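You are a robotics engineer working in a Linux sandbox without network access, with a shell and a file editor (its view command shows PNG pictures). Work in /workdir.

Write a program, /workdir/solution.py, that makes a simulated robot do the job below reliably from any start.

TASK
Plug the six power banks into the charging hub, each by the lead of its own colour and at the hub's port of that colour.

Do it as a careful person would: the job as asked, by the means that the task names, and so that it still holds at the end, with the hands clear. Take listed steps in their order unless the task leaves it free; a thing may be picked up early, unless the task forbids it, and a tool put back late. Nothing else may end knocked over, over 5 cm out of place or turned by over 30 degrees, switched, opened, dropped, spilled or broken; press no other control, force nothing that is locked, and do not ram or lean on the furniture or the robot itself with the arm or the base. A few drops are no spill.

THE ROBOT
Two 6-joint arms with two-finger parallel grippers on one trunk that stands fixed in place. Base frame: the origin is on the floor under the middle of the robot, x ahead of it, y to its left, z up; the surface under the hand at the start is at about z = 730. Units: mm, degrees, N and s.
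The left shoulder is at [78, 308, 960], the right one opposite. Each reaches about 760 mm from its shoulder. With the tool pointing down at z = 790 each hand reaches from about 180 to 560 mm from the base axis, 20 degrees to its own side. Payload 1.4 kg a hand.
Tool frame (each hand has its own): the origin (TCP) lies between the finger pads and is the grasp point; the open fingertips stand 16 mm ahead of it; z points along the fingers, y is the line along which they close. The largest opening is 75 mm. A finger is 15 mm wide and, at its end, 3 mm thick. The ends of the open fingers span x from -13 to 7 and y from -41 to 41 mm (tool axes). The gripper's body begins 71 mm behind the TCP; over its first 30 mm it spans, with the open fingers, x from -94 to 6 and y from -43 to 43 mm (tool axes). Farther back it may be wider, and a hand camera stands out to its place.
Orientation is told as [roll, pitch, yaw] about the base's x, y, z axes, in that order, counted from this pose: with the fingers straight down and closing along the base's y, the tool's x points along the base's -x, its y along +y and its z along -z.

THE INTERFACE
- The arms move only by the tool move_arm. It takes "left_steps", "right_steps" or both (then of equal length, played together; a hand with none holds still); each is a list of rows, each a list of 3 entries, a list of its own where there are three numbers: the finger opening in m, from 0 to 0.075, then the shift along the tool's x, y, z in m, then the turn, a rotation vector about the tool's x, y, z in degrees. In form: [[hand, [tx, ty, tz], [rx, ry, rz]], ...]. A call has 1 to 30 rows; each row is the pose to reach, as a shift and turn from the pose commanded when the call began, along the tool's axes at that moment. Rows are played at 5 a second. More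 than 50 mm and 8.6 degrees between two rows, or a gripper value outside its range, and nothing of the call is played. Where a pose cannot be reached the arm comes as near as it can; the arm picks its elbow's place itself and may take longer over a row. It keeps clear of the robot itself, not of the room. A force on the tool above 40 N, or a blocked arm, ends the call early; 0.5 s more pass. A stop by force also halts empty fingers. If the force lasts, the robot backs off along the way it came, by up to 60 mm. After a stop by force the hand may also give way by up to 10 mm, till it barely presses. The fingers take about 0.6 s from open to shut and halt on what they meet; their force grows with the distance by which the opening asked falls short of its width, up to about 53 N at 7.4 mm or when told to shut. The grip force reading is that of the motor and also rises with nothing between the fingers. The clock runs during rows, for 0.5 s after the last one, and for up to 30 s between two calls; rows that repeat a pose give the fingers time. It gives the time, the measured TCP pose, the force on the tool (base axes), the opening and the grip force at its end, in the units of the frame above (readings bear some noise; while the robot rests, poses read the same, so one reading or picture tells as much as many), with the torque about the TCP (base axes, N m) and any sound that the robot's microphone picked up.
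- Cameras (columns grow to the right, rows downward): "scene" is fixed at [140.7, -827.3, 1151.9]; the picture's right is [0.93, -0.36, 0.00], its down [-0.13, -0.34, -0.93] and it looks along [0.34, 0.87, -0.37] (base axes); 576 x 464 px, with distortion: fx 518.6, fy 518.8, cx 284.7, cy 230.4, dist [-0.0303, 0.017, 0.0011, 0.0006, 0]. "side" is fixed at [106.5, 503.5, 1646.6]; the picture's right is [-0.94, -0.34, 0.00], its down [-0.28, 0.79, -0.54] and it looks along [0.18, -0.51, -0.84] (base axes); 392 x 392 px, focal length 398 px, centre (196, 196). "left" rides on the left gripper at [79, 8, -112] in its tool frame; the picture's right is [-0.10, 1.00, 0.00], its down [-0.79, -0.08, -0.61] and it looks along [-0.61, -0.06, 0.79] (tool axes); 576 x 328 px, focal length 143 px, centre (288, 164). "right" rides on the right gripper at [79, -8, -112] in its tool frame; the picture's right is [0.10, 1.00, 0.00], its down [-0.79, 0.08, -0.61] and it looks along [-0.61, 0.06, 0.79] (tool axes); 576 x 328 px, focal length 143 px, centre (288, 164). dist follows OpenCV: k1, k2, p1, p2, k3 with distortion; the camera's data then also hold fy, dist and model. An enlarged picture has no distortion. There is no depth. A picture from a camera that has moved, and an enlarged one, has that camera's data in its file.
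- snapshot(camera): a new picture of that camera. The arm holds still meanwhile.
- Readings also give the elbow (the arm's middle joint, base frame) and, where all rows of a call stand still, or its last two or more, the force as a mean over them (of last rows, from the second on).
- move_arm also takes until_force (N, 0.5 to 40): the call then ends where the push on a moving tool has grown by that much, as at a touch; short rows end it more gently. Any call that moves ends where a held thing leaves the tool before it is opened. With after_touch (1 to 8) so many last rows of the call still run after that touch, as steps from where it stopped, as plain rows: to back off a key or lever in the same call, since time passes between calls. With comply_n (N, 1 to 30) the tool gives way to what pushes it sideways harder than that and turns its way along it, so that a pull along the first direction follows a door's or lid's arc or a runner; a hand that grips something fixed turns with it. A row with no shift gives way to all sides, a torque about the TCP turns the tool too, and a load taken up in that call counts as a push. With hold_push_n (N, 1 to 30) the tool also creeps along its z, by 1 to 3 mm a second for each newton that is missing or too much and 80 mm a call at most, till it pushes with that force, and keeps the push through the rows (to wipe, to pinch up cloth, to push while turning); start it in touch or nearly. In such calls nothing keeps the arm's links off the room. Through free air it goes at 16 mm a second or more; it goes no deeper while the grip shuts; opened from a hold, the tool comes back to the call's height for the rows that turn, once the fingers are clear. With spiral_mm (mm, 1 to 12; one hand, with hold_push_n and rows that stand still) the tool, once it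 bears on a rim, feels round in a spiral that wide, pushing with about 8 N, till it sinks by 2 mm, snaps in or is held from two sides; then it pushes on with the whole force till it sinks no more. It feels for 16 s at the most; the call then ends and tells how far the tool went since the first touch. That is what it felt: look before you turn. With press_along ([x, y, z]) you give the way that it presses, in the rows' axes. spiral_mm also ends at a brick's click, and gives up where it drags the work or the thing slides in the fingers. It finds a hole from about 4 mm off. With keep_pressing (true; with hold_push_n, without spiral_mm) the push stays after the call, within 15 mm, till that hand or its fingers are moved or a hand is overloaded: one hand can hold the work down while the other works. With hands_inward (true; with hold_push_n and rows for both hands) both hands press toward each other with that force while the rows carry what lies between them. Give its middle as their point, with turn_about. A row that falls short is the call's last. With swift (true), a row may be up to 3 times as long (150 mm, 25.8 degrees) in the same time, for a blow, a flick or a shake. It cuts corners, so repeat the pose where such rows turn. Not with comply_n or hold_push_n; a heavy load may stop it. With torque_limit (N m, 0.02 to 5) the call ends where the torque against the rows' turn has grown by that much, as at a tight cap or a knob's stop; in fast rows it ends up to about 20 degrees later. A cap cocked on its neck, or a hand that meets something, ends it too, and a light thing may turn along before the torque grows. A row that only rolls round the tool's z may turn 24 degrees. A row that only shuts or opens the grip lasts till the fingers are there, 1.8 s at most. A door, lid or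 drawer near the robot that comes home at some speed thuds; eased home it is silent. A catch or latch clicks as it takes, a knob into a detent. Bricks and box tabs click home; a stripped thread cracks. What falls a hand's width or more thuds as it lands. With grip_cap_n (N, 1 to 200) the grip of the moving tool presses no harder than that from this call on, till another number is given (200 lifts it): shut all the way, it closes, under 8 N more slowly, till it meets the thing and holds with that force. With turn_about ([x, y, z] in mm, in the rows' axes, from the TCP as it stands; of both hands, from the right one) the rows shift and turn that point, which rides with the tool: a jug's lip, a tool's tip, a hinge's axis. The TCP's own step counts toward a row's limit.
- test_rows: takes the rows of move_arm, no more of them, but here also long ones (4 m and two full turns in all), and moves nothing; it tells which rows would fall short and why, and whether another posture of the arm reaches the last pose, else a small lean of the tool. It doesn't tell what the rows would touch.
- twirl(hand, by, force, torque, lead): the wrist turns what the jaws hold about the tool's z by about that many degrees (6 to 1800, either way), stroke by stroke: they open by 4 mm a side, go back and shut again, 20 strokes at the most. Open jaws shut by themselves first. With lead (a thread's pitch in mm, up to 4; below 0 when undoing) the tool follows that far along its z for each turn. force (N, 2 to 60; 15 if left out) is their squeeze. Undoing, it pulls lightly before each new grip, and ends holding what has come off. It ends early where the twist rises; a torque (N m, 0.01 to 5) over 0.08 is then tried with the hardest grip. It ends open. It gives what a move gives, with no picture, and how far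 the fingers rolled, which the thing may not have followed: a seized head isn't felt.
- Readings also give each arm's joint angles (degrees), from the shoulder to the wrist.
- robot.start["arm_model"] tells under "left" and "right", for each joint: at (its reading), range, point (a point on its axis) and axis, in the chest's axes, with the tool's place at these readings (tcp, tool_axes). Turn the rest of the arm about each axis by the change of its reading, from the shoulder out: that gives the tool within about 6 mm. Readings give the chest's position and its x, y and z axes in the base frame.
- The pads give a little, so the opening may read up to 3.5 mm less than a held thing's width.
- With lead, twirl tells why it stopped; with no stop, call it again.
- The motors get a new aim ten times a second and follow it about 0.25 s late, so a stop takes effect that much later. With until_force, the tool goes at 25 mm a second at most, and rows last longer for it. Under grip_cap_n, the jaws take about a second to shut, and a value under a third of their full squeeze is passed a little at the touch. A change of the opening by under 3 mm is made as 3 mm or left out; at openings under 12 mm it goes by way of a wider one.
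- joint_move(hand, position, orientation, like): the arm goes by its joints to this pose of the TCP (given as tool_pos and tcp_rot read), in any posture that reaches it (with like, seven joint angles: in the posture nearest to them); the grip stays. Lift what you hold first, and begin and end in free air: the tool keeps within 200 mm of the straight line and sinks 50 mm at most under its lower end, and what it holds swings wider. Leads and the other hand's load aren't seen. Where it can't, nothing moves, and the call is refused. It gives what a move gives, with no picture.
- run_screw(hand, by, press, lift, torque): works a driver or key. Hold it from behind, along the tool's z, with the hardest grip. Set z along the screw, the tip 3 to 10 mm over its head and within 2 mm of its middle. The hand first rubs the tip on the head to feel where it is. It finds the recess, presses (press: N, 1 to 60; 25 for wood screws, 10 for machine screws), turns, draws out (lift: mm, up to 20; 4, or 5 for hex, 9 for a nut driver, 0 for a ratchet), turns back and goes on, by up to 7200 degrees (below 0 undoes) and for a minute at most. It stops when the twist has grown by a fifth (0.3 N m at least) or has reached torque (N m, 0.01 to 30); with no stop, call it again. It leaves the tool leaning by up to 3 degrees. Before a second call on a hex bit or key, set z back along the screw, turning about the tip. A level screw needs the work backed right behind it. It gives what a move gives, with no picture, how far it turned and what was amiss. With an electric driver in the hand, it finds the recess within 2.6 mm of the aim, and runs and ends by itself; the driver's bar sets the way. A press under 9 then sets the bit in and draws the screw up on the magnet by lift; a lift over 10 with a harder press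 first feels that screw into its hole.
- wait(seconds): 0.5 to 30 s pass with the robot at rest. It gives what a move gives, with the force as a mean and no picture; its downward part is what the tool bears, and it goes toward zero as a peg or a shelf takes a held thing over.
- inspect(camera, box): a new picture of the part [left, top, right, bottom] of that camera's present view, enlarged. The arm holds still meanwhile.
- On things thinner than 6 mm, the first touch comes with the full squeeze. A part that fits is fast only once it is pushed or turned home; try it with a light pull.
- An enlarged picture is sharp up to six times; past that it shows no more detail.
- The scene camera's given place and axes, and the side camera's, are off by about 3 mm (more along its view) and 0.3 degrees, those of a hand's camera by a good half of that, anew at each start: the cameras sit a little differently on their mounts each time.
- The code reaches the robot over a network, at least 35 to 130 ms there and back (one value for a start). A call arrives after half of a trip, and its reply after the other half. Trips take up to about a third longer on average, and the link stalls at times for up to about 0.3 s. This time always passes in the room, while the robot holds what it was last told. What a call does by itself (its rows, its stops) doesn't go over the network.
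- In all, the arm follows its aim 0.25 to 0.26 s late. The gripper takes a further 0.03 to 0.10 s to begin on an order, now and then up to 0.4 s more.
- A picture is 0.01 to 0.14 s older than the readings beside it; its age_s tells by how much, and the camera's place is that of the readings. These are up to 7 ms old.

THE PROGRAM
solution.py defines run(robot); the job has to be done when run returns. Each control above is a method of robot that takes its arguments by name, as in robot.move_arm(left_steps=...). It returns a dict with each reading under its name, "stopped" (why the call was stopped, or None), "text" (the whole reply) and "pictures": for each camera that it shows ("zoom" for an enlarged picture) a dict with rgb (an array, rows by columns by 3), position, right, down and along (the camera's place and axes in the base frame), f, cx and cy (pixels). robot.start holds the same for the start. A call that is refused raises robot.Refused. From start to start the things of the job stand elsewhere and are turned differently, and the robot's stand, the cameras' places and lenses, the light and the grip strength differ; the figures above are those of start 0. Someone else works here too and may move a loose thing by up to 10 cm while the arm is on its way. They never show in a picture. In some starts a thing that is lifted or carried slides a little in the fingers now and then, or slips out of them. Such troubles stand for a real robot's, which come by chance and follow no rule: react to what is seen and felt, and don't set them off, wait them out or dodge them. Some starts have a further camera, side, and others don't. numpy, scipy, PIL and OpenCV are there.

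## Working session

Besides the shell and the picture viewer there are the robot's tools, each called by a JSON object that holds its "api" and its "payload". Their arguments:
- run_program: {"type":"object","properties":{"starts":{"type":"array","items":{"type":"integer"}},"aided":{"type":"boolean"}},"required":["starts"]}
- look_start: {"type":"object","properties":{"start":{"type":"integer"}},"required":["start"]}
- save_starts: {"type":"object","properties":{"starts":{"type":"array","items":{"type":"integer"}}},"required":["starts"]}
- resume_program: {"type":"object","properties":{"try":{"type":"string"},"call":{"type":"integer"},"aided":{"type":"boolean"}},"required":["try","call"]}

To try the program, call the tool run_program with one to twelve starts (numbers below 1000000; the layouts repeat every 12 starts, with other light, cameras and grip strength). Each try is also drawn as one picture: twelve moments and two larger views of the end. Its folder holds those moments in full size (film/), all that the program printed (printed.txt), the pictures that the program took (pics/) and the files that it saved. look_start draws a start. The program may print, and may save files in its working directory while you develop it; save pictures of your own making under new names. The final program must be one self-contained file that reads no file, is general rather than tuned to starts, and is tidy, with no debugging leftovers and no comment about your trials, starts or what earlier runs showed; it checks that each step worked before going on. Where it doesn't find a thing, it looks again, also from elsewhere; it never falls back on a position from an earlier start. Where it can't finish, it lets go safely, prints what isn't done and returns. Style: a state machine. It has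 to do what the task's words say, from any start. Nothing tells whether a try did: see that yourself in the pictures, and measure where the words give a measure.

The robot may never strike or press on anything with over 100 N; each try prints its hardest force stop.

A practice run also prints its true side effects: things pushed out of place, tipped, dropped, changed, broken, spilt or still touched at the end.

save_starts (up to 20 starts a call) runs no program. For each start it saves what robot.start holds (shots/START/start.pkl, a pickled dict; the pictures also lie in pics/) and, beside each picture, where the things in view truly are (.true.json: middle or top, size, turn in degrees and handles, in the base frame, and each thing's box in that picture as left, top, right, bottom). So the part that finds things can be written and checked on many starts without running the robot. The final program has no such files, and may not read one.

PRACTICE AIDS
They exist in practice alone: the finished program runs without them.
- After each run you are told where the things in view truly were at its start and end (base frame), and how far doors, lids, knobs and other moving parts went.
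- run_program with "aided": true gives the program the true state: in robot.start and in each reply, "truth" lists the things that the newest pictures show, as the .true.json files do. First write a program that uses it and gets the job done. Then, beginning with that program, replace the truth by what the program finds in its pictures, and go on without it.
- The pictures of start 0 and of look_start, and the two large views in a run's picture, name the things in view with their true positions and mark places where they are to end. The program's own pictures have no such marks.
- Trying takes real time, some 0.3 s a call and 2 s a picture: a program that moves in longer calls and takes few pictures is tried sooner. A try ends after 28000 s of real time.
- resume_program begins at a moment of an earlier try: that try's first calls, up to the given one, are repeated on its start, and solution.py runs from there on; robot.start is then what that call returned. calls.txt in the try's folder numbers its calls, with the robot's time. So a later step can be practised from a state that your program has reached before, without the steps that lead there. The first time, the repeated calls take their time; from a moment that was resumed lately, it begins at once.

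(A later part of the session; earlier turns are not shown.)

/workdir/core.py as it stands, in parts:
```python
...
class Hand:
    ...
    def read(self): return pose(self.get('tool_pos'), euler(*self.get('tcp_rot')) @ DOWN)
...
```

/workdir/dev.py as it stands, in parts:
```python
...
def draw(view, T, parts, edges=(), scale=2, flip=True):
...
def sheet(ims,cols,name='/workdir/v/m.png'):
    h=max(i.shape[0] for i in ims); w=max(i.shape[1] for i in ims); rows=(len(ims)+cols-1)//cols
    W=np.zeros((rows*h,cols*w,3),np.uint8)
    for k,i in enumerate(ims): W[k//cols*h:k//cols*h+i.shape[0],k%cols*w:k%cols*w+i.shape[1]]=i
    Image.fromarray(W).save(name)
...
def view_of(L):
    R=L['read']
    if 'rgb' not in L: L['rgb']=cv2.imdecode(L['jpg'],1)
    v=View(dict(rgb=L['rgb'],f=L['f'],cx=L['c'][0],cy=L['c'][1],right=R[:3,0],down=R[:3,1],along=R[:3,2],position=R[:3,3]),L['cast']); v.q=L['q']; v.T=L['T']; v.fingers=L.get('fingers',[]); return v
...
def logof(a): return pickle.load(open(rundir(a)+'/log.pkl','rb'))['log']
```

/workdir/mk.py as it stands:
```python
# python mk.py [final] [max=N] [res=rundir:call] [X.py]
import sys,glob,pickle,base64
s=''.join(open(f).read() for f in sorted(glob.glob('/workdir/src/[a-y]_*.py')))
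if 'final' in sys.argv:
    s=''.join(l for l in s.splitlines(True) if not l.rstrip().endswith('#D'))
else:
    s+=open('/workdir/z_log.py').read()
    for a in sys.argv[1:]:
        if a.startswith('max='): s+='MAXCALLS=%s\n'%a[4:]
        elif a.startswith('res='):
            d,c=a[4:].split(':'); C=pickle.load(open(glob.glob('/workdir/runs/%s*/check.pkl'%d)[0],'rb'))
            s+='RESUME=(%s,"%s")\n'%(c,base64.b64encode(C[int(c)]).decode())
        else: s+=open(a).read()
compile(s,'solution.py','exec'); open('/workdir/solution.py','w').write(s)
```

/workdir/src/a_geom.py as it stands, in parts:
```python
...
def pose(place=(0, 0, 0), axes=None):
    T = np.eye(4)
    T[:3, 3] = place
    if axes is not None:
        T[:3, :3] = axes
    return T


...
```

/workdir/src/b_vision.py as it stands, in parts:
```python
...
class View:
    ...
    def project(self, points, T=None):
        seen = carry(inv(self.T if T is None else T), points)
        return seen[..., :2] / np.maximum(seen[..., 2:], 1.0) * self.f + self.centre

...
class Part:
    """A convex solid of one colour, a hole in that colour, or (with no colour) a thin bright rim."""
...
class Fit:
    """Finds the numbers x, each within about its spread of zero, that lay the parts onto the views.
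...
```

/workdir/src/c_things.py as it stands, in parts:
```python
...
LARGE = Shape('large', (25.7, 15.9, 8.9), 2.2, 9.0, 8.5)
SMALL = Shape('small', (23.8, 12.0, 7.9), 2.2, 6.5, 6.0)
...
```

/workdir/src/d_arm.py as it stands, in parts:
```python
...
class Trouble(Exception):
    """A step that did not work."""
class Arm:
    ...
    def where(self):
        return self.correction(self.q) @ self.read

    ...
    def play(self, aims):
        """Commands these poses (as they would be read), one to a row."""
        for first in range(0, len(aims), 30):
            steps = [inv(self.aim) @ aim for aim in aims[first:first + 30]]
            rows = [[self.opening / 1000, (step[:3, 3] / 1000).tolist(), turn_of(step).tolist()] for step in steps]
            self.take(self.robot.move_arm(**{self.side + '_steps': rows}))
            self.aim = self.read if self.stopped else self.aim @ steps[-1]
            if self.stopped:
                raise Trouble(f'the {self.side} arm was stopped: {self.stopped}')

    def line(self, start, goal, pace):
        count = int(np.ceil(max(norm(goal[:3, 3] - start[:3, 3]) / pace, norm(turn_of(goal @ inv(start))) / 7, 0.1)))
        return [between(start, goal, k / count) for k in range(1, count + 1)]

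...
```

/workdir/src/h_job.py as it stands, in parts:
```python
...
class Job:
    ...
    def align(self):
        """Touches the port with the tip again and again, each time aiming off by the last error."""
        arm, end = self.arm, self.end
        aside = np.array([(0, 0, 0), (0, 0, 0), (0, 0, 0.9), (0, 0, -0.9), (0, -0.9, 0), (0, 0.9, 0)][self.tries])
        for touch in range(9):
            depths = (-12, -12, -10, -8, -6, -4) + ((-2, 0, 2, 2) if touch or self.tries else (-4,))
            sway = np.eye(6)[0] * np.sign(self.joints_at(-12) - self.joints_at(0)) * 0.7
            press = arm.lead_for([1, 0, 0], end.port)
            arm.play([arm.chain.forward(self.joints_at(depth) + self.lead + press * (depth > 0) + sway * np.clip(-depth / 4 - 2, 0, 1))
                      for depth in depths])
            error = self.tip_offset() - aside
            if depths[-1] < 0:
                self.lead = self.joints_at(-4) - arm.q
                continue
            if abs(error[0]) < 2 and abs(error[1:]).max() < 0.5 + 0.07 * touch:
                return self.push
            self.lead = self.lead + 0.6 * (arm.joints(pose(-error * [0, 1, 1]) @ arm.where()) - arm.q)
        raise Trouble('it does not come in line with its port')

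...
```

```bash
cd /workdir && cat runs/018*/out.txt | cut -c1-230
```

```text
> survey  @0 0s
bank -175.0 blue [-1.0 -0.2 -0.7] 50 0.7352941176470589
bank -220.0 orange [-1.2 0.0 -0.6] 67 0.7362637362637363
bank -265.0 purple [-0.7 1.4 -0.7] 44 0.6285714285714286
bank 265.0 red [-0.9 0.5 -0.0] 40 0.5555555555555556
bank 220.0 green [-1.5 0.0 0.1] 67 0.7362637362637363
bank 175.0 yellow [0.5 -0.3 -0.0] 53 0.7794117647058824
> scan  @20 25s
> choose  @29 38s
choose gL(-92,-232,4):0.1/5.5 gS(-88,-276,2):0.0/7.1 bL(-58,52,-15):0.4/2.0 bS(-46,94,-17):0.0/3.9 rL(-59,185,0):0.0/3.0 rS(-59,141,-1):0.5/2.9 pL(-130,-178,-18):0.0/4.1 pS(-115,-137,-21):0.0/3.7 yL(-77,-39,-9):0.0/1.8 yS(-84,-83,
> study yellow large plug @29 38s
  study [-77.9 -39.3 4.2] [-0.1 -0.3 -9.8] 1.5421052631578944 #14
  grasp right [-7.8 0.0] 0.0 29.9 cost 0.0 first 0.0 snag 0.0 drop None
> take  @32 41s
  hover 0.92 [-0.5 0.1 1.3] 5.5 [-1.1 -0.4 -10.0] #16
  err [-4.2 1.0 -3.1]
  err [-1.3 0.7 -0.1]
  down [-1.7 -1.6 1.0]
  gap 14.7 [-0.2 0.3 1.6]
> lift  @39 52s
  held 0.73 [0.0 -1.3 0.4] [0.8 -0.6 1.0] gap 14.7 #17
> offer  @41 54s
  held 0.66 [-0.0 -0.0 0.3] [-0.7 -0.2 -0.7] gap 14.7 #19
> align  @45 57s
  tip [-4.3 -0.6 3.0] [-0.2 -0.5 -0.2] False #20
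  tip [0.2 2.2 -0.9] [0.5 0.6 0.3] False #21
  tip [0.2 0.6 1.0] [0.3 0.4 0.3] False #22
  tip [1.0 -0.5 0.7] [0.1 0.2 0.3] False #23
  tip [0.6 0.7 0.7] [0.4 0.2 0.3] False #24
> push  @55 72s
   ! 75.8 None snap
  F 18
  tip [8.6 0.4 0.5] [0.5 -0.9 0.1] True #25
> release  @58 77s
  seen yellow large plug [(np.float64(9.2), np.float64(0.6), 14, 0.48), (np.float64(9.1), np.float64(0.6), 14, 0.48)] #27
> study yellow small plug @62 81s
  study [-68.5 -95.9 4.2] [3.8 -0.2 -2.0] 1.4083333333333332 #29
  grasp right [-6.9 0.0] 0.0 26.0 cost 0.0 first 0.0 snag 0.0 drop None
> take  @65 84s
  hover 0.71 [-0.4 0.1 1.0] 5.2 [-0.4 -0.2 -4.2] #31
  err [-2.1 -0.6 -2.2]
  down [0.2 -0.2 1.6]
  gap 11.3 [2.9 0.8 1.8]
> lift  @71 93s
  held 0.58 [0.9 -1.4 1.1] [-0.2 -0.8 -0.3] gap 11.3 #32
> offer  @73 94s
  held 0.43 [0.1 0.3 0.0] [0.1 -0.1 0.5] gap 11.3 #34
> align  @77 100s
  tip [-4.6 0.3 4.0] [0.1 -0.4 -0.2] False #35
  tip [-1.0 1.4 1.9] [-0.2 0.5 0.4] False #36
  tip [-1.2 1.3 1.2] [-0.0 0.5 0.4] False #37
  tip [-1.2 -0.8 -1.8] [-0.3 0.4 0.5] False #38
  tip [-0.7 -0.3 -0.1] [-0.3 0.4 0.4] False #39
> push  @87 114s
   ! 118.7 None snap
  F 18
  tip [5.9 0.4 0.5] [0.2 -0.2 0.2] True #40
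> release  @90 120s
  seen yellow small plug [(np.float64(6.5), np.float64(-0.1), 13, 0.52), (np.float64(5.2), np.float64(-0.4), 10, 0.4)] #42
> scan  @94 124s
> choose  @103 140s
choose gL(-92,-232,3):0.0/5.4 gS(-88,-277,4):0.0/7.0 bL(-58,52,-14):0.0/1.6 bS(-46,94,-16):0.0/3.7 rL(-59,185,-2):0.0/3.2 rS(-59,141,-1):0.8/3.2 pL(-130,-178,-18):0.0/3.1 pS(-114,-137,-19):0.0/2.7 oL(-56,233,26):0.9/5.2 oS(-75,273
> study blue large plug @103 140s
  study [-57.8 52.9 4.3] [2.2 -0.0 -14.7] 1.3785714285714286 #48
  grasp left [-7.8 0.0] 0.0 29.9 cost 0.0 first 0.0 snag 0.0 drop None
> take  @108 150s
  hover 0.88 [-0.8 -0.0 1.1] 5.4 [1.7 -0.6 -14.8] #50
  err [-6.8 -0.1 -4.7]
  err [-1.9 -0.8 -2.0]
  down [0.2 0.3 1.9]
  gap 3.5 [0.1 3.1 2.1]
TROUBLE the fingers shut to 4 mm on it
> recover  @115 162s
> scan  @117 166s
> choose  @126 178s
choose gL(-92,-232,4):0.1/5.5 gS(-88,-276,3):0.0/7.1 bL(-32,45,-21):6.7/8.1 bS(-42,94,-27):0.1/7.2 rL(-53,186,-1):0.0/3.2 rS(-60,141,-2):0.8/3.2 pL(-129,-176,-16):0.0/3.0 pS(-114,-137,-20):0.0/2.7 oL(-48,238,25):1.2/5.5 oS(-75,272
> study purple small plug @126 178s
  study [-115.1 -135.3 4.3] [-2.4 -0.1 -19.4] 1.2999999999999998 #56
  grasp right [-6.9 0.0] 0.0 26.0 cost 0.0 first 0.0 snag 0.0 drop None
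> take  @129 181s
  hover 0.72 [-0.3 -0.3 1.2] 5.5 [-2.7 -1.1 -19.8] #58
  err [-3.6 0.9 -1.3]
  err [-1.0 -0.3 -0.5]
  down [0.3 -0.6 2.2]
  gap 11.3 [1.0 -0.0 2.2]
> lift  @136 192s
  held 0.53 [-0.1 -1.4 1.5] [1.6 0.4 -0.7] gap 11.3 #59
> offer  @138 194s
  held 0.61 [-0.2 -0.3 -0.2] [0.6 0.3 0.2] gap 11.3 #61
> align  @142 198s
  tip [-4.7 -2.3 0.6] [0.2 -0.1 -0.1] False #62
  tip [-0.5 1.5 0.2] [-0.1 0.2 0.2] False #63
  tip [-1.1 0.5 0.2] [-0.1 0.2 0.2] False #64
> push  @148 207s
   ! 210.8 None snap
  F 18
  tip [6.7 0.3 3.5] [-0.4 -1.1 0.0] True #65
> release  @151 212s
  seen purple small plug [(np.float64(6.2), np.float64(0.2), 12, 0.46), (np.float64(2.5), np.float64(0.2), 9, 0.33)] #67
> study purple large plug @155 216s
  study [-66.3 -180.4 4.5] [1.1 0.2 46.8] 1.2454545454545451 #69
  grasp right [-7.8 0.0] 0.0 29.9 cost 0.0 first 0.0 snag 0.0 drop None
> take  @158 218s
  hover 0.80 [-0.2 -0.9 1.2] 5.7 [1.7 0.2 48.1] #71
  err [-2.0 -2.0 -1.9]
  err [-1.3 -1.3 -1.7]
  down [-1.1 2.4 3.1]
  gap 14.7 [0.9 0.6 3.2]
> lift  @165 230s
  held 0.61 [2.2 -1.8 1.1] [-1.6 -0.9 0.3] gap 14.7 #72
> offer  @167 232s
  held 0.59 [0.1 0.3 0.7] [0.3 0.2 0.5] gap 14.7 #74
> align  @171 237s
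  tip [-4.7 -0.3 3.1] [0.1 -0.1 -0.1] False #75
  tip [2.0 0.8 0.5] [-0.0 -0.2 0.0] False #76
  tip [1.9 0.0 0.4] [-0.1 -0.3 0.1] False #77
> push  @177 245s
  F 18
  tip [6.3 -0.0 0.4] [0.1 -0.7 0.0] False #78
TROUBLE row 12 steps farther than a row can; nothing moved
> recover  @180 250s
> scan  @184 257s
> choose  @193 272s
choose gL(-91,-236,18):5.6/10.9 gS(-88,-276,2):0.0/9.8 bL(-32,45,-19):3.0/3.3 bS(-41,95,-28):0.0/4.2 rL(-52,186,-1):0.0/3.1 rS(-60,142,-3):0.7/3.1 pL(-74,-12,65):3.1/-5.2 oL(-48,239,26):1.0/5.3 oS(-75,272,24):0.0/6.5
> study purple large plug @193 272s
  study [-74.4 -10.4 4.5] [1.0 0.1 55.4] 1.2714285714285714 #84
  grasp right [-7.8 0.0] 0.0 29.9 cost 0.0 first 0.0 snag 0.0 drop None
> take  @197 278s
  hover 0.54 [1.7 3.6 -0.6] 3.9 [-3.1 9.1 54.1] #86
  err [-3.2 -0.2 -2.7]
  err [-3.6 -1.2 -0.6]
  err [-0.4 0.3 -0.0]
  down [-0.5 0.8 2.4]
  gap 15.0 [-0.3 3.1 1.9]
> lift  @205 292s
  held 0.32 [0.1 -1.8 2.9] [1.9 2.3 -0.5] gap 15.0 #87
> offer  @207 294s
  held 0.23 [-0.1 0.4 -0.4] [0.3 0.3 0.1] gap 15.0 #89
TROUBLE it does not show in the fingers as it should
> recover  @211 298s
> scan  @215 305s
> choose  @224 319s
choose gL(-91,-236,18):5.6/10.9 gS(-88,-276,2):0.0/9.8 bL(-32,45,-17):3.1/3.4 bS(-41,95,-30):0.0/4.3 rL(-53,186,-1):0.0/3.1 rS(-60,142,-2):0.6/3.0 pL(-78,-14,62):7.7/-0.5 oL(-48,238,26):1.0/5.3 oS(-76,272,23):0.0/6.5
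> study purple large plug @224 319s
  study [-78.6 -12.4 4.8] [3.5 0.3 55.1] 1.2984795321637426 #95
  grasp right [3.8 0.0] 0.0 24.9 cost 4.4 first 0.7 snag 0.0 drop (array([-112.0, -48.0]), np.float64(0.0))
> take  @228 326s
  hover 0.80 [1.1 1.6 0.1] 4.9 [2.1 7.9 54.6] #97
  err [-1.6 0.0 -3.0]
  down [2.5 -1.5 2.4]
  gap 14.7 [3.3 -1.0 2.2]
> lift  @234 336s
> shift  @235 338s
> study purple large plug @239 345s
  study [-105.2 -51.7 4.9] [2.9 0.1 46.1] 1.3896551724137929 #99
  grasp right [3.8 0.0] 0.0 24.9 cost 4.4 first 0.0 snag 0.0 drop (array([-128.0, -16.0]), np.float64(0.0))
> take  @242 347s
  hover 0.87 [-0.1 -0.4 1.1] 6.0 [1.0 0.6 45.5] #101
  err [-4.8 -1.0 -1.8]
  err [-0.6 -0.5 -0.4]
  down [0.1 0.3 2.7]
  gap 15.0 [0.1 3.4 2.4]
> lift  @249 359s
> shift  @250 361s
> study purple large plug @254 368s
  study [-124.3 -19.9 4.6] [1.6 0.1 51.2] 1.4241379310344826 #103
  grasp right [3.8 0.0] 0.0 24.9 cost 4.4 first 0.0 snag 0.0 drop (array([-112.0, -64.0]), np.float64(0.0))
> take  @257 370s
  hover 0.83 [-0.4 -0.6 1.6] 6.2 [1.0 0.1 50.2] #105
  err [-4.9 -1.2 -1.8]
  err [-0.8 -0.1 -0.3]
  down [-0.5 0.4 2.9]
  gap 15.0 [-0.6 2.5 2.9]
> lift  @264 382s
> shift  @265 384s
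> study purple large plug @269 392s
  study [-106.3 -65.1 4.8] [2.5 0.1 33.4] 1.2172413793103447 #107
  grasp right [3.8 0.0] 0.0 24.9 cost 4.4 first 0.0 snag 0.0 drop (array([-120.0, -24.0]), np.float64(0.0))
> take  @272 394s
  hover 0.83 [0.0 -0.1 1.3] 6.1 [0.8 1.2 33.9] #109
  err [-4.0 -1.5 -1.8]
  err [-1.3 0.1 -0.1]
  down [0.1 -0.0 2.7]
  gap 14.7 [-0.1 3.0 2.6]
> lift  @279 406s
> shift  @280 407s
> study purple large plug @284 415s
  study [-114.7 -26.7 4.8] [3.3 0.1 46.2] 1.3206896551724137 #111
  grasp right [3.8 0.0] 0.0 24.9 cost 4.4 first 0.0 snag 0.0 drop (array([-112.0, -72.0]), np.float64(0.0))
> take  @287 417s
  hover 0.87 [-0.3 -0.6 1.4] 6.2 [1.3 0.3 46.3] #113
  err [-4.2 -1.4 -2.0]
  err [0.0 0.0 -0.5]
  down [0.3 -0.1 2.8]
  gap 15.0 [0.5 2.9 2.6]
> lift  @294 428s
> shift  @295 430s
> study purple large plug @299 438s
  study [-108.1 -71.5 4.6] [2.2 0.2 34.9] 1.1999999999999997 #115
  grasp right [3.8 0.0] 0.0 24.9 cost 4.4 first 0.0 snag 0.0 drop (array([-120.0, -24.0]), np.float64(0.0))
> take  @302 440s
  hover 0.86 [0.3 0.0 1.4] 6.0 [1.7 1.2 35.2] #117
  err [-3.5 -1.6 -2.0]
  err [-1.2 -0.6 -0.7]
  down [0.4 -0.5 2.7]
  gap 14.7 [0.3 2.8 2.5]
> lift  @309 451s
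> shift  @310 453s
> study purple large plug @314 460s
  study [-115.7 -26.4 4.7] [2.5 0.0 45.4] 1.286206896551724 #119
  grasp right [3.8 0.0] 0.0 24.9 cost 4.4 first 0.0 snag 0.0 drop (array([-112.0, -72.0]), np.float64(0.0))
> take  @317 462s
  hover 0.79 [-0.1 -0.5 1.1] 5.9 [1.5 -0.1 45.3] #121
  err [-3.8 0.4 -1.3]
  err [1.4 0.3 -0.2]
  down [-0.7 0.9 2.6]
  gap 15.0 [1.0 2.2 2.7]
> lift  @324 474s
> shift  @325 476s
> study purple large plug @329 484s
  study [-107.1 -70.9 4.7] [2.5 -0.1 33.5] 1.286206896551724 #123
TROUBLE it does not come to lie well
> recover  @332 485s
> scan  @334 489s
> choose  @343 502s
choose gL(-91,-235,16):0.2/7.1 gS(-88,-276,3):3.1/10.2 bL(-32,45,-18):3.0/3.4 bS(-41,95,-27):0.1/4.3 rL(-53,186,-2):0.0/3.2 rS(-60,141,-3):0.8/3.2 pL(-107,-71,34):9.0/1.2 oL(-48,237,26):1.1/6.4 oS(-75,272,24):0.0/7.5
> study purple large plug @343 502s
  study [-107.1 -70.6 4.6] [-0.9 0.1 33.6] 1.1999999999999997 #129
  grasp right [-7.8 0.0] 0.0 29.9 cost 0.0 first 0.0 snag 0.0 drop None
> take  @347 508s
  hover 0.88 [0.2 -0.5 1.0] 5.6 [-0.9 0.8 33.2] #131
  err [-4.1 -1.6 -1.8]
  err [-1.3 0.7 -0.0]
  down [0.5 0.2 2.8]
  gap 14.7 [0.9 2.6 2.8]
> lift  @354 520s
  held 0.65 [1.1 -1.7 0.5] [1.2 0.2 1.5] gap 14.7 #132
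> offer  @356 522s
  held 0.63 [-0.5 0.5 0.7] [0.3 0.5 0.2] gap 14.7 #134
> align  @360 526s
  tip [-5.0 0.3 2.5] [0.2 -0.3 -0.2] False #135
  tip [2.3 0.7 -0.5] [-0.2 0.1 0.3] False #136
  tip [2.3 -0.5 -3.8] [-0.3 0.4 0.2] False #137
  tip [2.1 1.9 3.8] [-0.1 -0.0 0.2] False #138
  tip [2.4 -0.1 0.6] [-0.3 0.0 0.2] False #139
  tip [2.5 0.1 0.1] [-0.2 0.0 0.0] False #140
  tip [2.5 -0.9 -0.0] [-0.3 0.1 0.1] False #141
  tip [2.4 0.8 0.2] [-0.1 -0.0 0.3] False #142
  tip [2.3 0.1 0.2] [0.0 -0.1 0.1] False #143
TROUBLE it does not come in line with its port
> recover  @378 552s
> scan  @382 560s
> choose  @391 574s
choose gL(-90,-236,18):5.6/10.9 gS(-88,-276,3):0.0/9.8 bL(-32,45,-19):3.0/5.3 bS(-41,94,-31):3.9/8.1 rL(-52,186,-2):4.3/7.4 rS(-60,141,-3):0.7/5.2 pL(-75,-13,46):12.0/3.8 oL(-48,238,26):1.2/5.5 oS(-76,272,24):0.0/6.6
> study purple large plug @391 574s
  study [-75.4 -12.7 4.7] [2.1 0.1 40.9] 1.1932163742690056 #149
TROUBLE it does not come to lie well
> recover  @395 581s
> scan  @397 584s
> choose  @406 598s
choose gL(-91,-236,19):5.6/10.9 gS(-88,-277,3):0.0/9.8 bL(-32,45,-17):3.0/3.3 bS(-41,94,-28):0.0/4.2 rL(-53,186,-1):0.0/3.1 rS(-60,141,-2):0.6/3.0 pL(-75,-13,46):15.0/6.8 oL(-48,237,25):1.0/5.3 oS(-76,272,23):0.0/6.5
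> study red small plug @406 598s
  study [-60.5 141.8 4.0] [0.6 0.2 -3.0] 1.1045271867612292 #155
  grasp left [-37.9 0.0] 2.936092288092408e-16 18.0 cost 6.0 first 5.8 snag 48.299999999999976 drop (array([-96.0, 168.0]), np.float64(0.0))
> take  @409 600s
  hover 0.57 [-0.5 -0.4 0.5] 4.5 [0.7 -0.3 -3.1] #157
  err [-4.7 0.1 -4.5]
  err [-0.5 -0.3 -0.3]
  down [2.6 -1.4 2.3]
  gap 0.5 [2.6 -1.5 2.2]
TROUBLE the fingers shut to 0 mm on it
> recover  @416 611s
> scan  @418 615s
MAXCALLS
real 683s cpu 46s calls 421 sim 619
```

View /workdir/runs/018_start0/film.png

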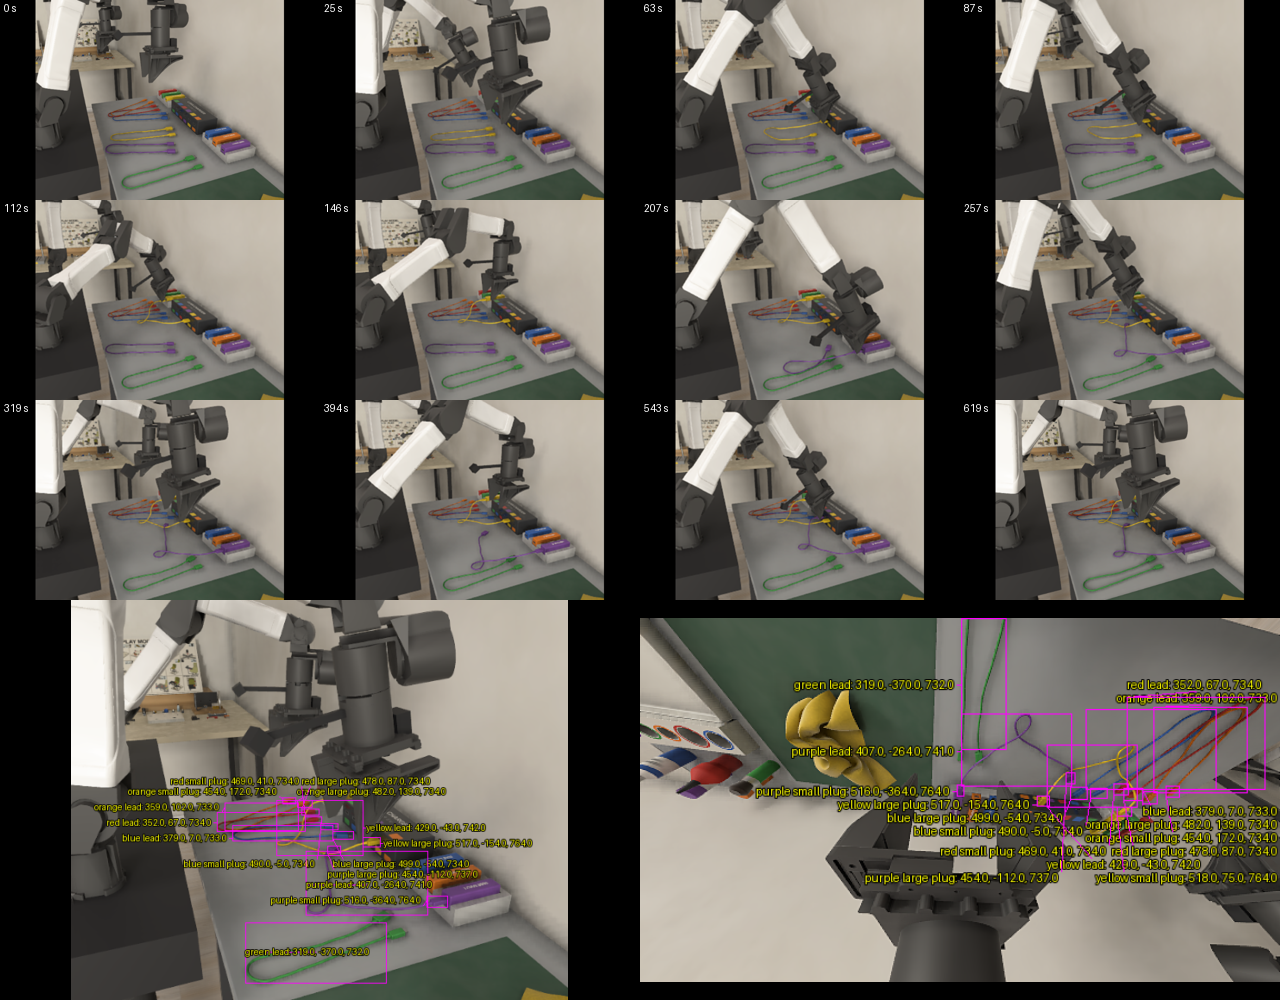

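```bash
cd /workdir && cat > e3.py <<'E'
# e3.py RUN idx...   (idx 'f12' = full picture without crop)
from dev import *
D=logof(sys.argv[1]); ims=[]
for a in sys.argv[2:]:
    full=a[0]=='f'; i=int(a.lstrip('f'))
    L=D[i]; v=view_of(L); im=v.rgb[::-1,::-1].copy()
    if 'plug' in L and not full:
        shape=SMALL if L.get('shape')=='small' else LARGE; c=L.get('colour',2)
        fit=Fit([v],[Part(shape.body,c)],lambda x,_:L['plug']@pose(x),[.001]*3,(1,))
        s=max(1,int(round(7*norm(L['plug'][:3,3]-v.T[:3,3])/v.f))); v.rgb=(255*(v.rgb/255.)**.7).astype(np.uint8); im=draw(v,L['plug'],[Part(shape.body,c)],fit.edges,s,False); u=np.maximum(v.project(L['plug'][:3,3])*s,0).astype(int)
        im=np.pad(im,((140,400),(225,400),(0,0)))[u[1]:u[1]+280,u[0]:u[0]+450][::-1,::-1].copy()
    else: im=cv2.resize(im,(450,256),interpolation=cv2.INTER_AREA)
    cv2.putText(im,'%d %s'%(i,L['tag']),(2,14),0,.5,(255,255,255)); ims.append(im)
sheet(ims,3)
E
python e3.py 018 f43 f47 f48 f49 f50 f51 f54 f155 f157 72 74 132 && ls -ld --time-style=full-iso runs/013* runs/014* runs/015* | cut -c30-; ls -l --time-style=full-iso runs/014*/log.pkl | cut -c30-
```

```text
 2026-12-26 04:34:06.947444932 +0000 runs/013_start0
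 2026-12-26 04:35:54.191448248 +0000 runs/014_start0
 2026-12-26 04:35:25.015447345 +0000 runs/014_start1
 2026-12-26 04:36:18.375448995 +0000 runs/014_start10
 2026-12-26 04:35:31.315447540 +0000 runs/014_start11
 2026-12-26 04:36:15.755448914 +0000 runs/014_start2
 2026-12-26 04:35:56.483448318 +0000 runs/014_start3
 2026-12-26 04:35:51.655448169 +0000 runs/014_start4
 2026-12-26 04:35:30.459447514 +0000 runs/014_start5
 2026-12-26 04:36:14.603448879 +0000 runs/014_start6
 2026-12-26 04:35:57.983448365 +0000 runs/014_start7
 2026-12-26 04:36:16.363448933 +0000 runs/014_start8
 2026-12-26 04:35:29.603447487 +0000 runs/014_start9
 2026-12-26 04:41:35.375458797 +0000 runs/015_start0
547 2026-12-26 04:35:48.979448086 +0000 runs/014_start0/log.pkl
546 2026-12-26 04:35:18.887447156 +0000 runs/014_start1/log.pkl
557 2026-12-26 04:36:12.831448824 +0000 runs/014_start10/log.pkl
549 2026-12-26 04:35:25.079447347 +0000 runs/014_start11/log.pkl
549 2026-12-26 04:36:10.471448751 +0000 runs/014_start2/log.pkl
560 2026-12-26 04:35:50.551448135 +0000 runs/014_start3/log.pkl
553 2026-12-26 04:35:45.623447983 +0000 runs/014_start4/log.pkl
552 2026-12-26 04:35:23.715447305 +0000 runs/014_start5/log.pkl
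553 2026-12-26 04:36:08.419448687 +0000 runs/014_start6/log.pkl
554 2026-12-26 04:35:51.247448157 +0000 runs/014_start7/log.pkl
546 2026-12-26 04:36:10.859448763 +0000 runs/014_start8/log.pkl
551 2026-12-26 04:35:23.407447296 +0000 runs/014_start9/log.pkl
```

View /workdir/v/m.png

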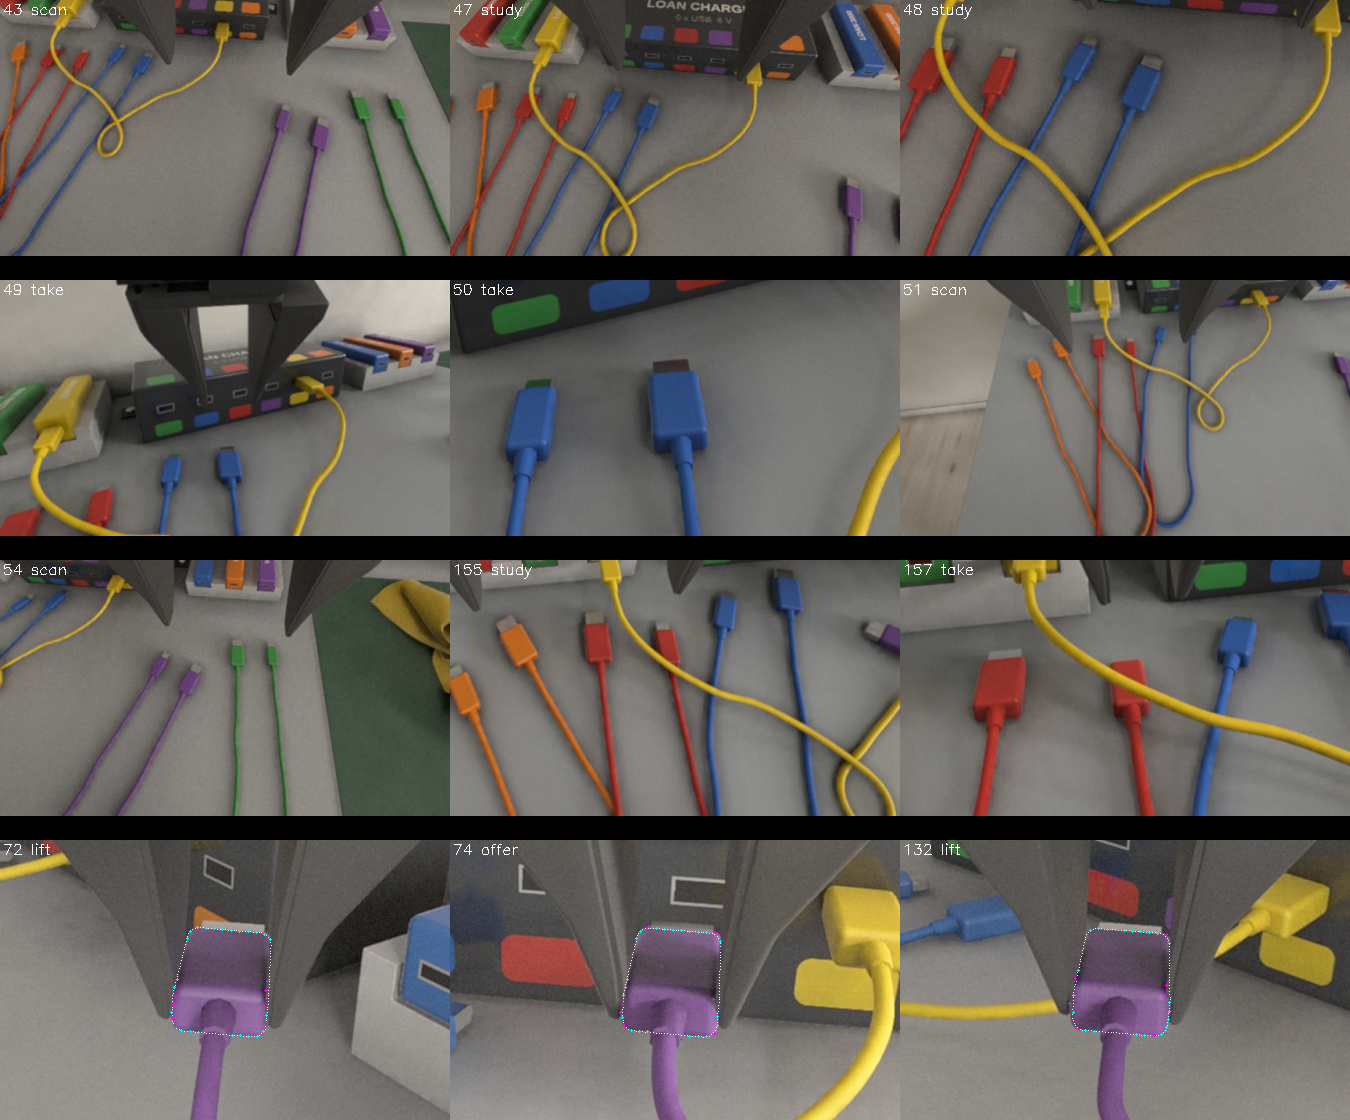

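```bash
cd /workdir && python - <<'E'
p='src/d_arm.py'; s=open(p).read()
s=s.replace('''        """Commands these poses (as they would be read), one to a row."""
''','''        """Commands these poses (as they would be read), one to a row where the step allows it."""
        aims = [row for start, goal in zip([self.aim] + aims, aims) for row in self.line(start, goal, 45)]
''').replace("/ 7, 0.1)))","/ 7.5, 0.1)))")
open(p,'w').write(s)
p='src/h_job.py'; s=open(p).read()
s=s.replace('''            if abs(error[0]) < 2 and abs(error[1:]).max() < 0.5 + 0.07 * touch:
                return self.push
''','''            if abs(error[0]) > 4:
                raise Trouble('something is in the way of its port')
            ray = end.port - (arm.where() @ arm.mount)[:3, 3]
            nearer = -ray / ray[0] * (error[0] - 0.3) * (0.9 if touch < 2 else 0.4)
            self.held = inv(arm.where()) @ pose(nearer) @ arm.where() @ self.held
            error += nearer
            if abs(error[1:]).max() < 0.55 + 0.07 * touch:
                return self.push
''')
open(p,'w').write(s)
E
python mk.py res=018:167 max=198
```

```text
(no output)
```

{"api": "resume_program", "payload": {"try": "018_start0", "call": 167}}

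```text
start 0: the program ran to its end; ended at 281 s after 32 calls; force stops 0; side effects: none; picture: runs/019_start0/film.png
truly, at the start (base frame, mm): orange lead middle [355.0, 100.0, 732.0]; orange large plug middle [474.0, 134.0, 734.0], turned -64.0 degrees; orange small plug middle [455.0, 173.0, 734.0], turned -64.0 degrees; red lead middle [349.0, 65.0, 732.0]; red large plug middle [472.0, 85.0, 734.0], turned -91.0 degrees; red small plug middle [471.0, 41.0, 734.0], turned -91.0 degrees; blue lead middle [361.0, 6.0, 732.0]; blue large plug middle [473.0, -48.0, 734.0], turned -105.0 degrees; blue small plug middle [484.0, -5.0, 734.0], turned -105.0 degrees; yellow lead middle [329.0, -140.0, 732.0]; yellow large plug middle [453.0, -140.0, 734.0], turned -100.0 degrees; yellow small plug middle [445.0, -183.0, 734.0], turned -100.0 degrees; purple lead middle [292.0, -216.0, 732.0]; purple large plug middle [400.0, -277.0, 734.0], turned -109.0 degrees; purple small plug middle [414.0, -236.0, 734.0], turned -109.0 degrees; green lead middle [317.0, -361.0, 732.0]
truly, at the end (base frame, mm): orange lead middle [359.0, 102.0, 733.0]; orange large plug middle [482.0, 139.0, 734.0], turned -65.0 degrees; orange small plug middle [454.0, 172.0, 734.0], turned -66.0 degrees; red lead middle [352.0, 68.0, 734.0]; red large plug middle [478.0, 87.0, 734.0], turned -92.0 degrees; red small plug middle [469.0, 41.0, 734.0], turned -93.0 degrees; blue lead middle [378.0, 8.0, 733.0]; blue large plug middle [499.0, -54.0, 734.0], turned -108.0 degrees; blue small plug middle [489.0, -5.0, 734.0], turned -117.0 degrees; yellow lead middle [428.0, -40.0, 746.0]; yellow large plug middle [518.0, -154.0, 764.0], turned -90.0 degrees;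 yellow small plug middle [518.0, 74.0, 764.0], turned -90.0 degrees; purple lead middle [433.0, -241.0, 748.0]; purple large plug middle [518.0, -118.0, 764.0], turned -90.0 degrees; purple small plug middle [517.0, -364.0, 764.0], turned -91.0 degrees; green lead middle [319.0, -370.0, 732.0]
```

```bash
cd /workdir && cat runs/019*/out.txt | cut -c1-200
```

```text
> offer  @167 0s
  held 0.59 [-0.1 0.7 0.4] [0.3 0.3 0.5] gap 14.7 #1
> align  @171 237s
  tip [-4.5 -0.1 3.0] [-0.0 -0.2 -0.3] False #2
  tip [2.0 0.2 0.4] [-0.0 -0.1 0.3] False #3
  tip [0.8 0.5 0.1] [-0.1 0.2 0.2] False #4
> push  @177 246s
  F 18
  tip [4.6 0.2 -0.0] [0.1 -0.3 0.2] False #5
   ! 255.3 None snap
  F 22
  tip [8.4 0.5 0.1] [0.1 -1.2 0.3] True #6
> release  @182 257s
  seen purple large plug [(np.float64(9.1), np.float64(0.3), 11, 0.38), (np.float64(9.0), np.float64(0.3), 11, 0.38)] #8
> scan  @186 261s
> choose  @195 276s
choose gL(-91,-236,16):0.0/5.4 gS(-88,-276,2):0.0/7.0 bL(-32,45,-17):3.0/3.4 bS(-41,95,-29):0.1/4.3 rL(-52,186,-6):0.0/3.1 rS(-60,142,-2):0.6/3.0 oL(-48,238,26):1.1/5.4 oS(-75,273,24):0.0/6.5
> study red small plug @195 276s
  study [-60.7 141.8 4.1] [0.6 0.2 -2.8] 1.1413593380614655 #14
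  grasp left [-37.9 0.0] -8.360779205104701e-17 18.0 cost 6.0 first 5.8 snag 48.29999999999999 drop (array([-96.0, 168.0]), np.float64(0.0))
> take  @198 278s
MAXCALLS
real 61s cpu 6s calls 199 sim 281
```

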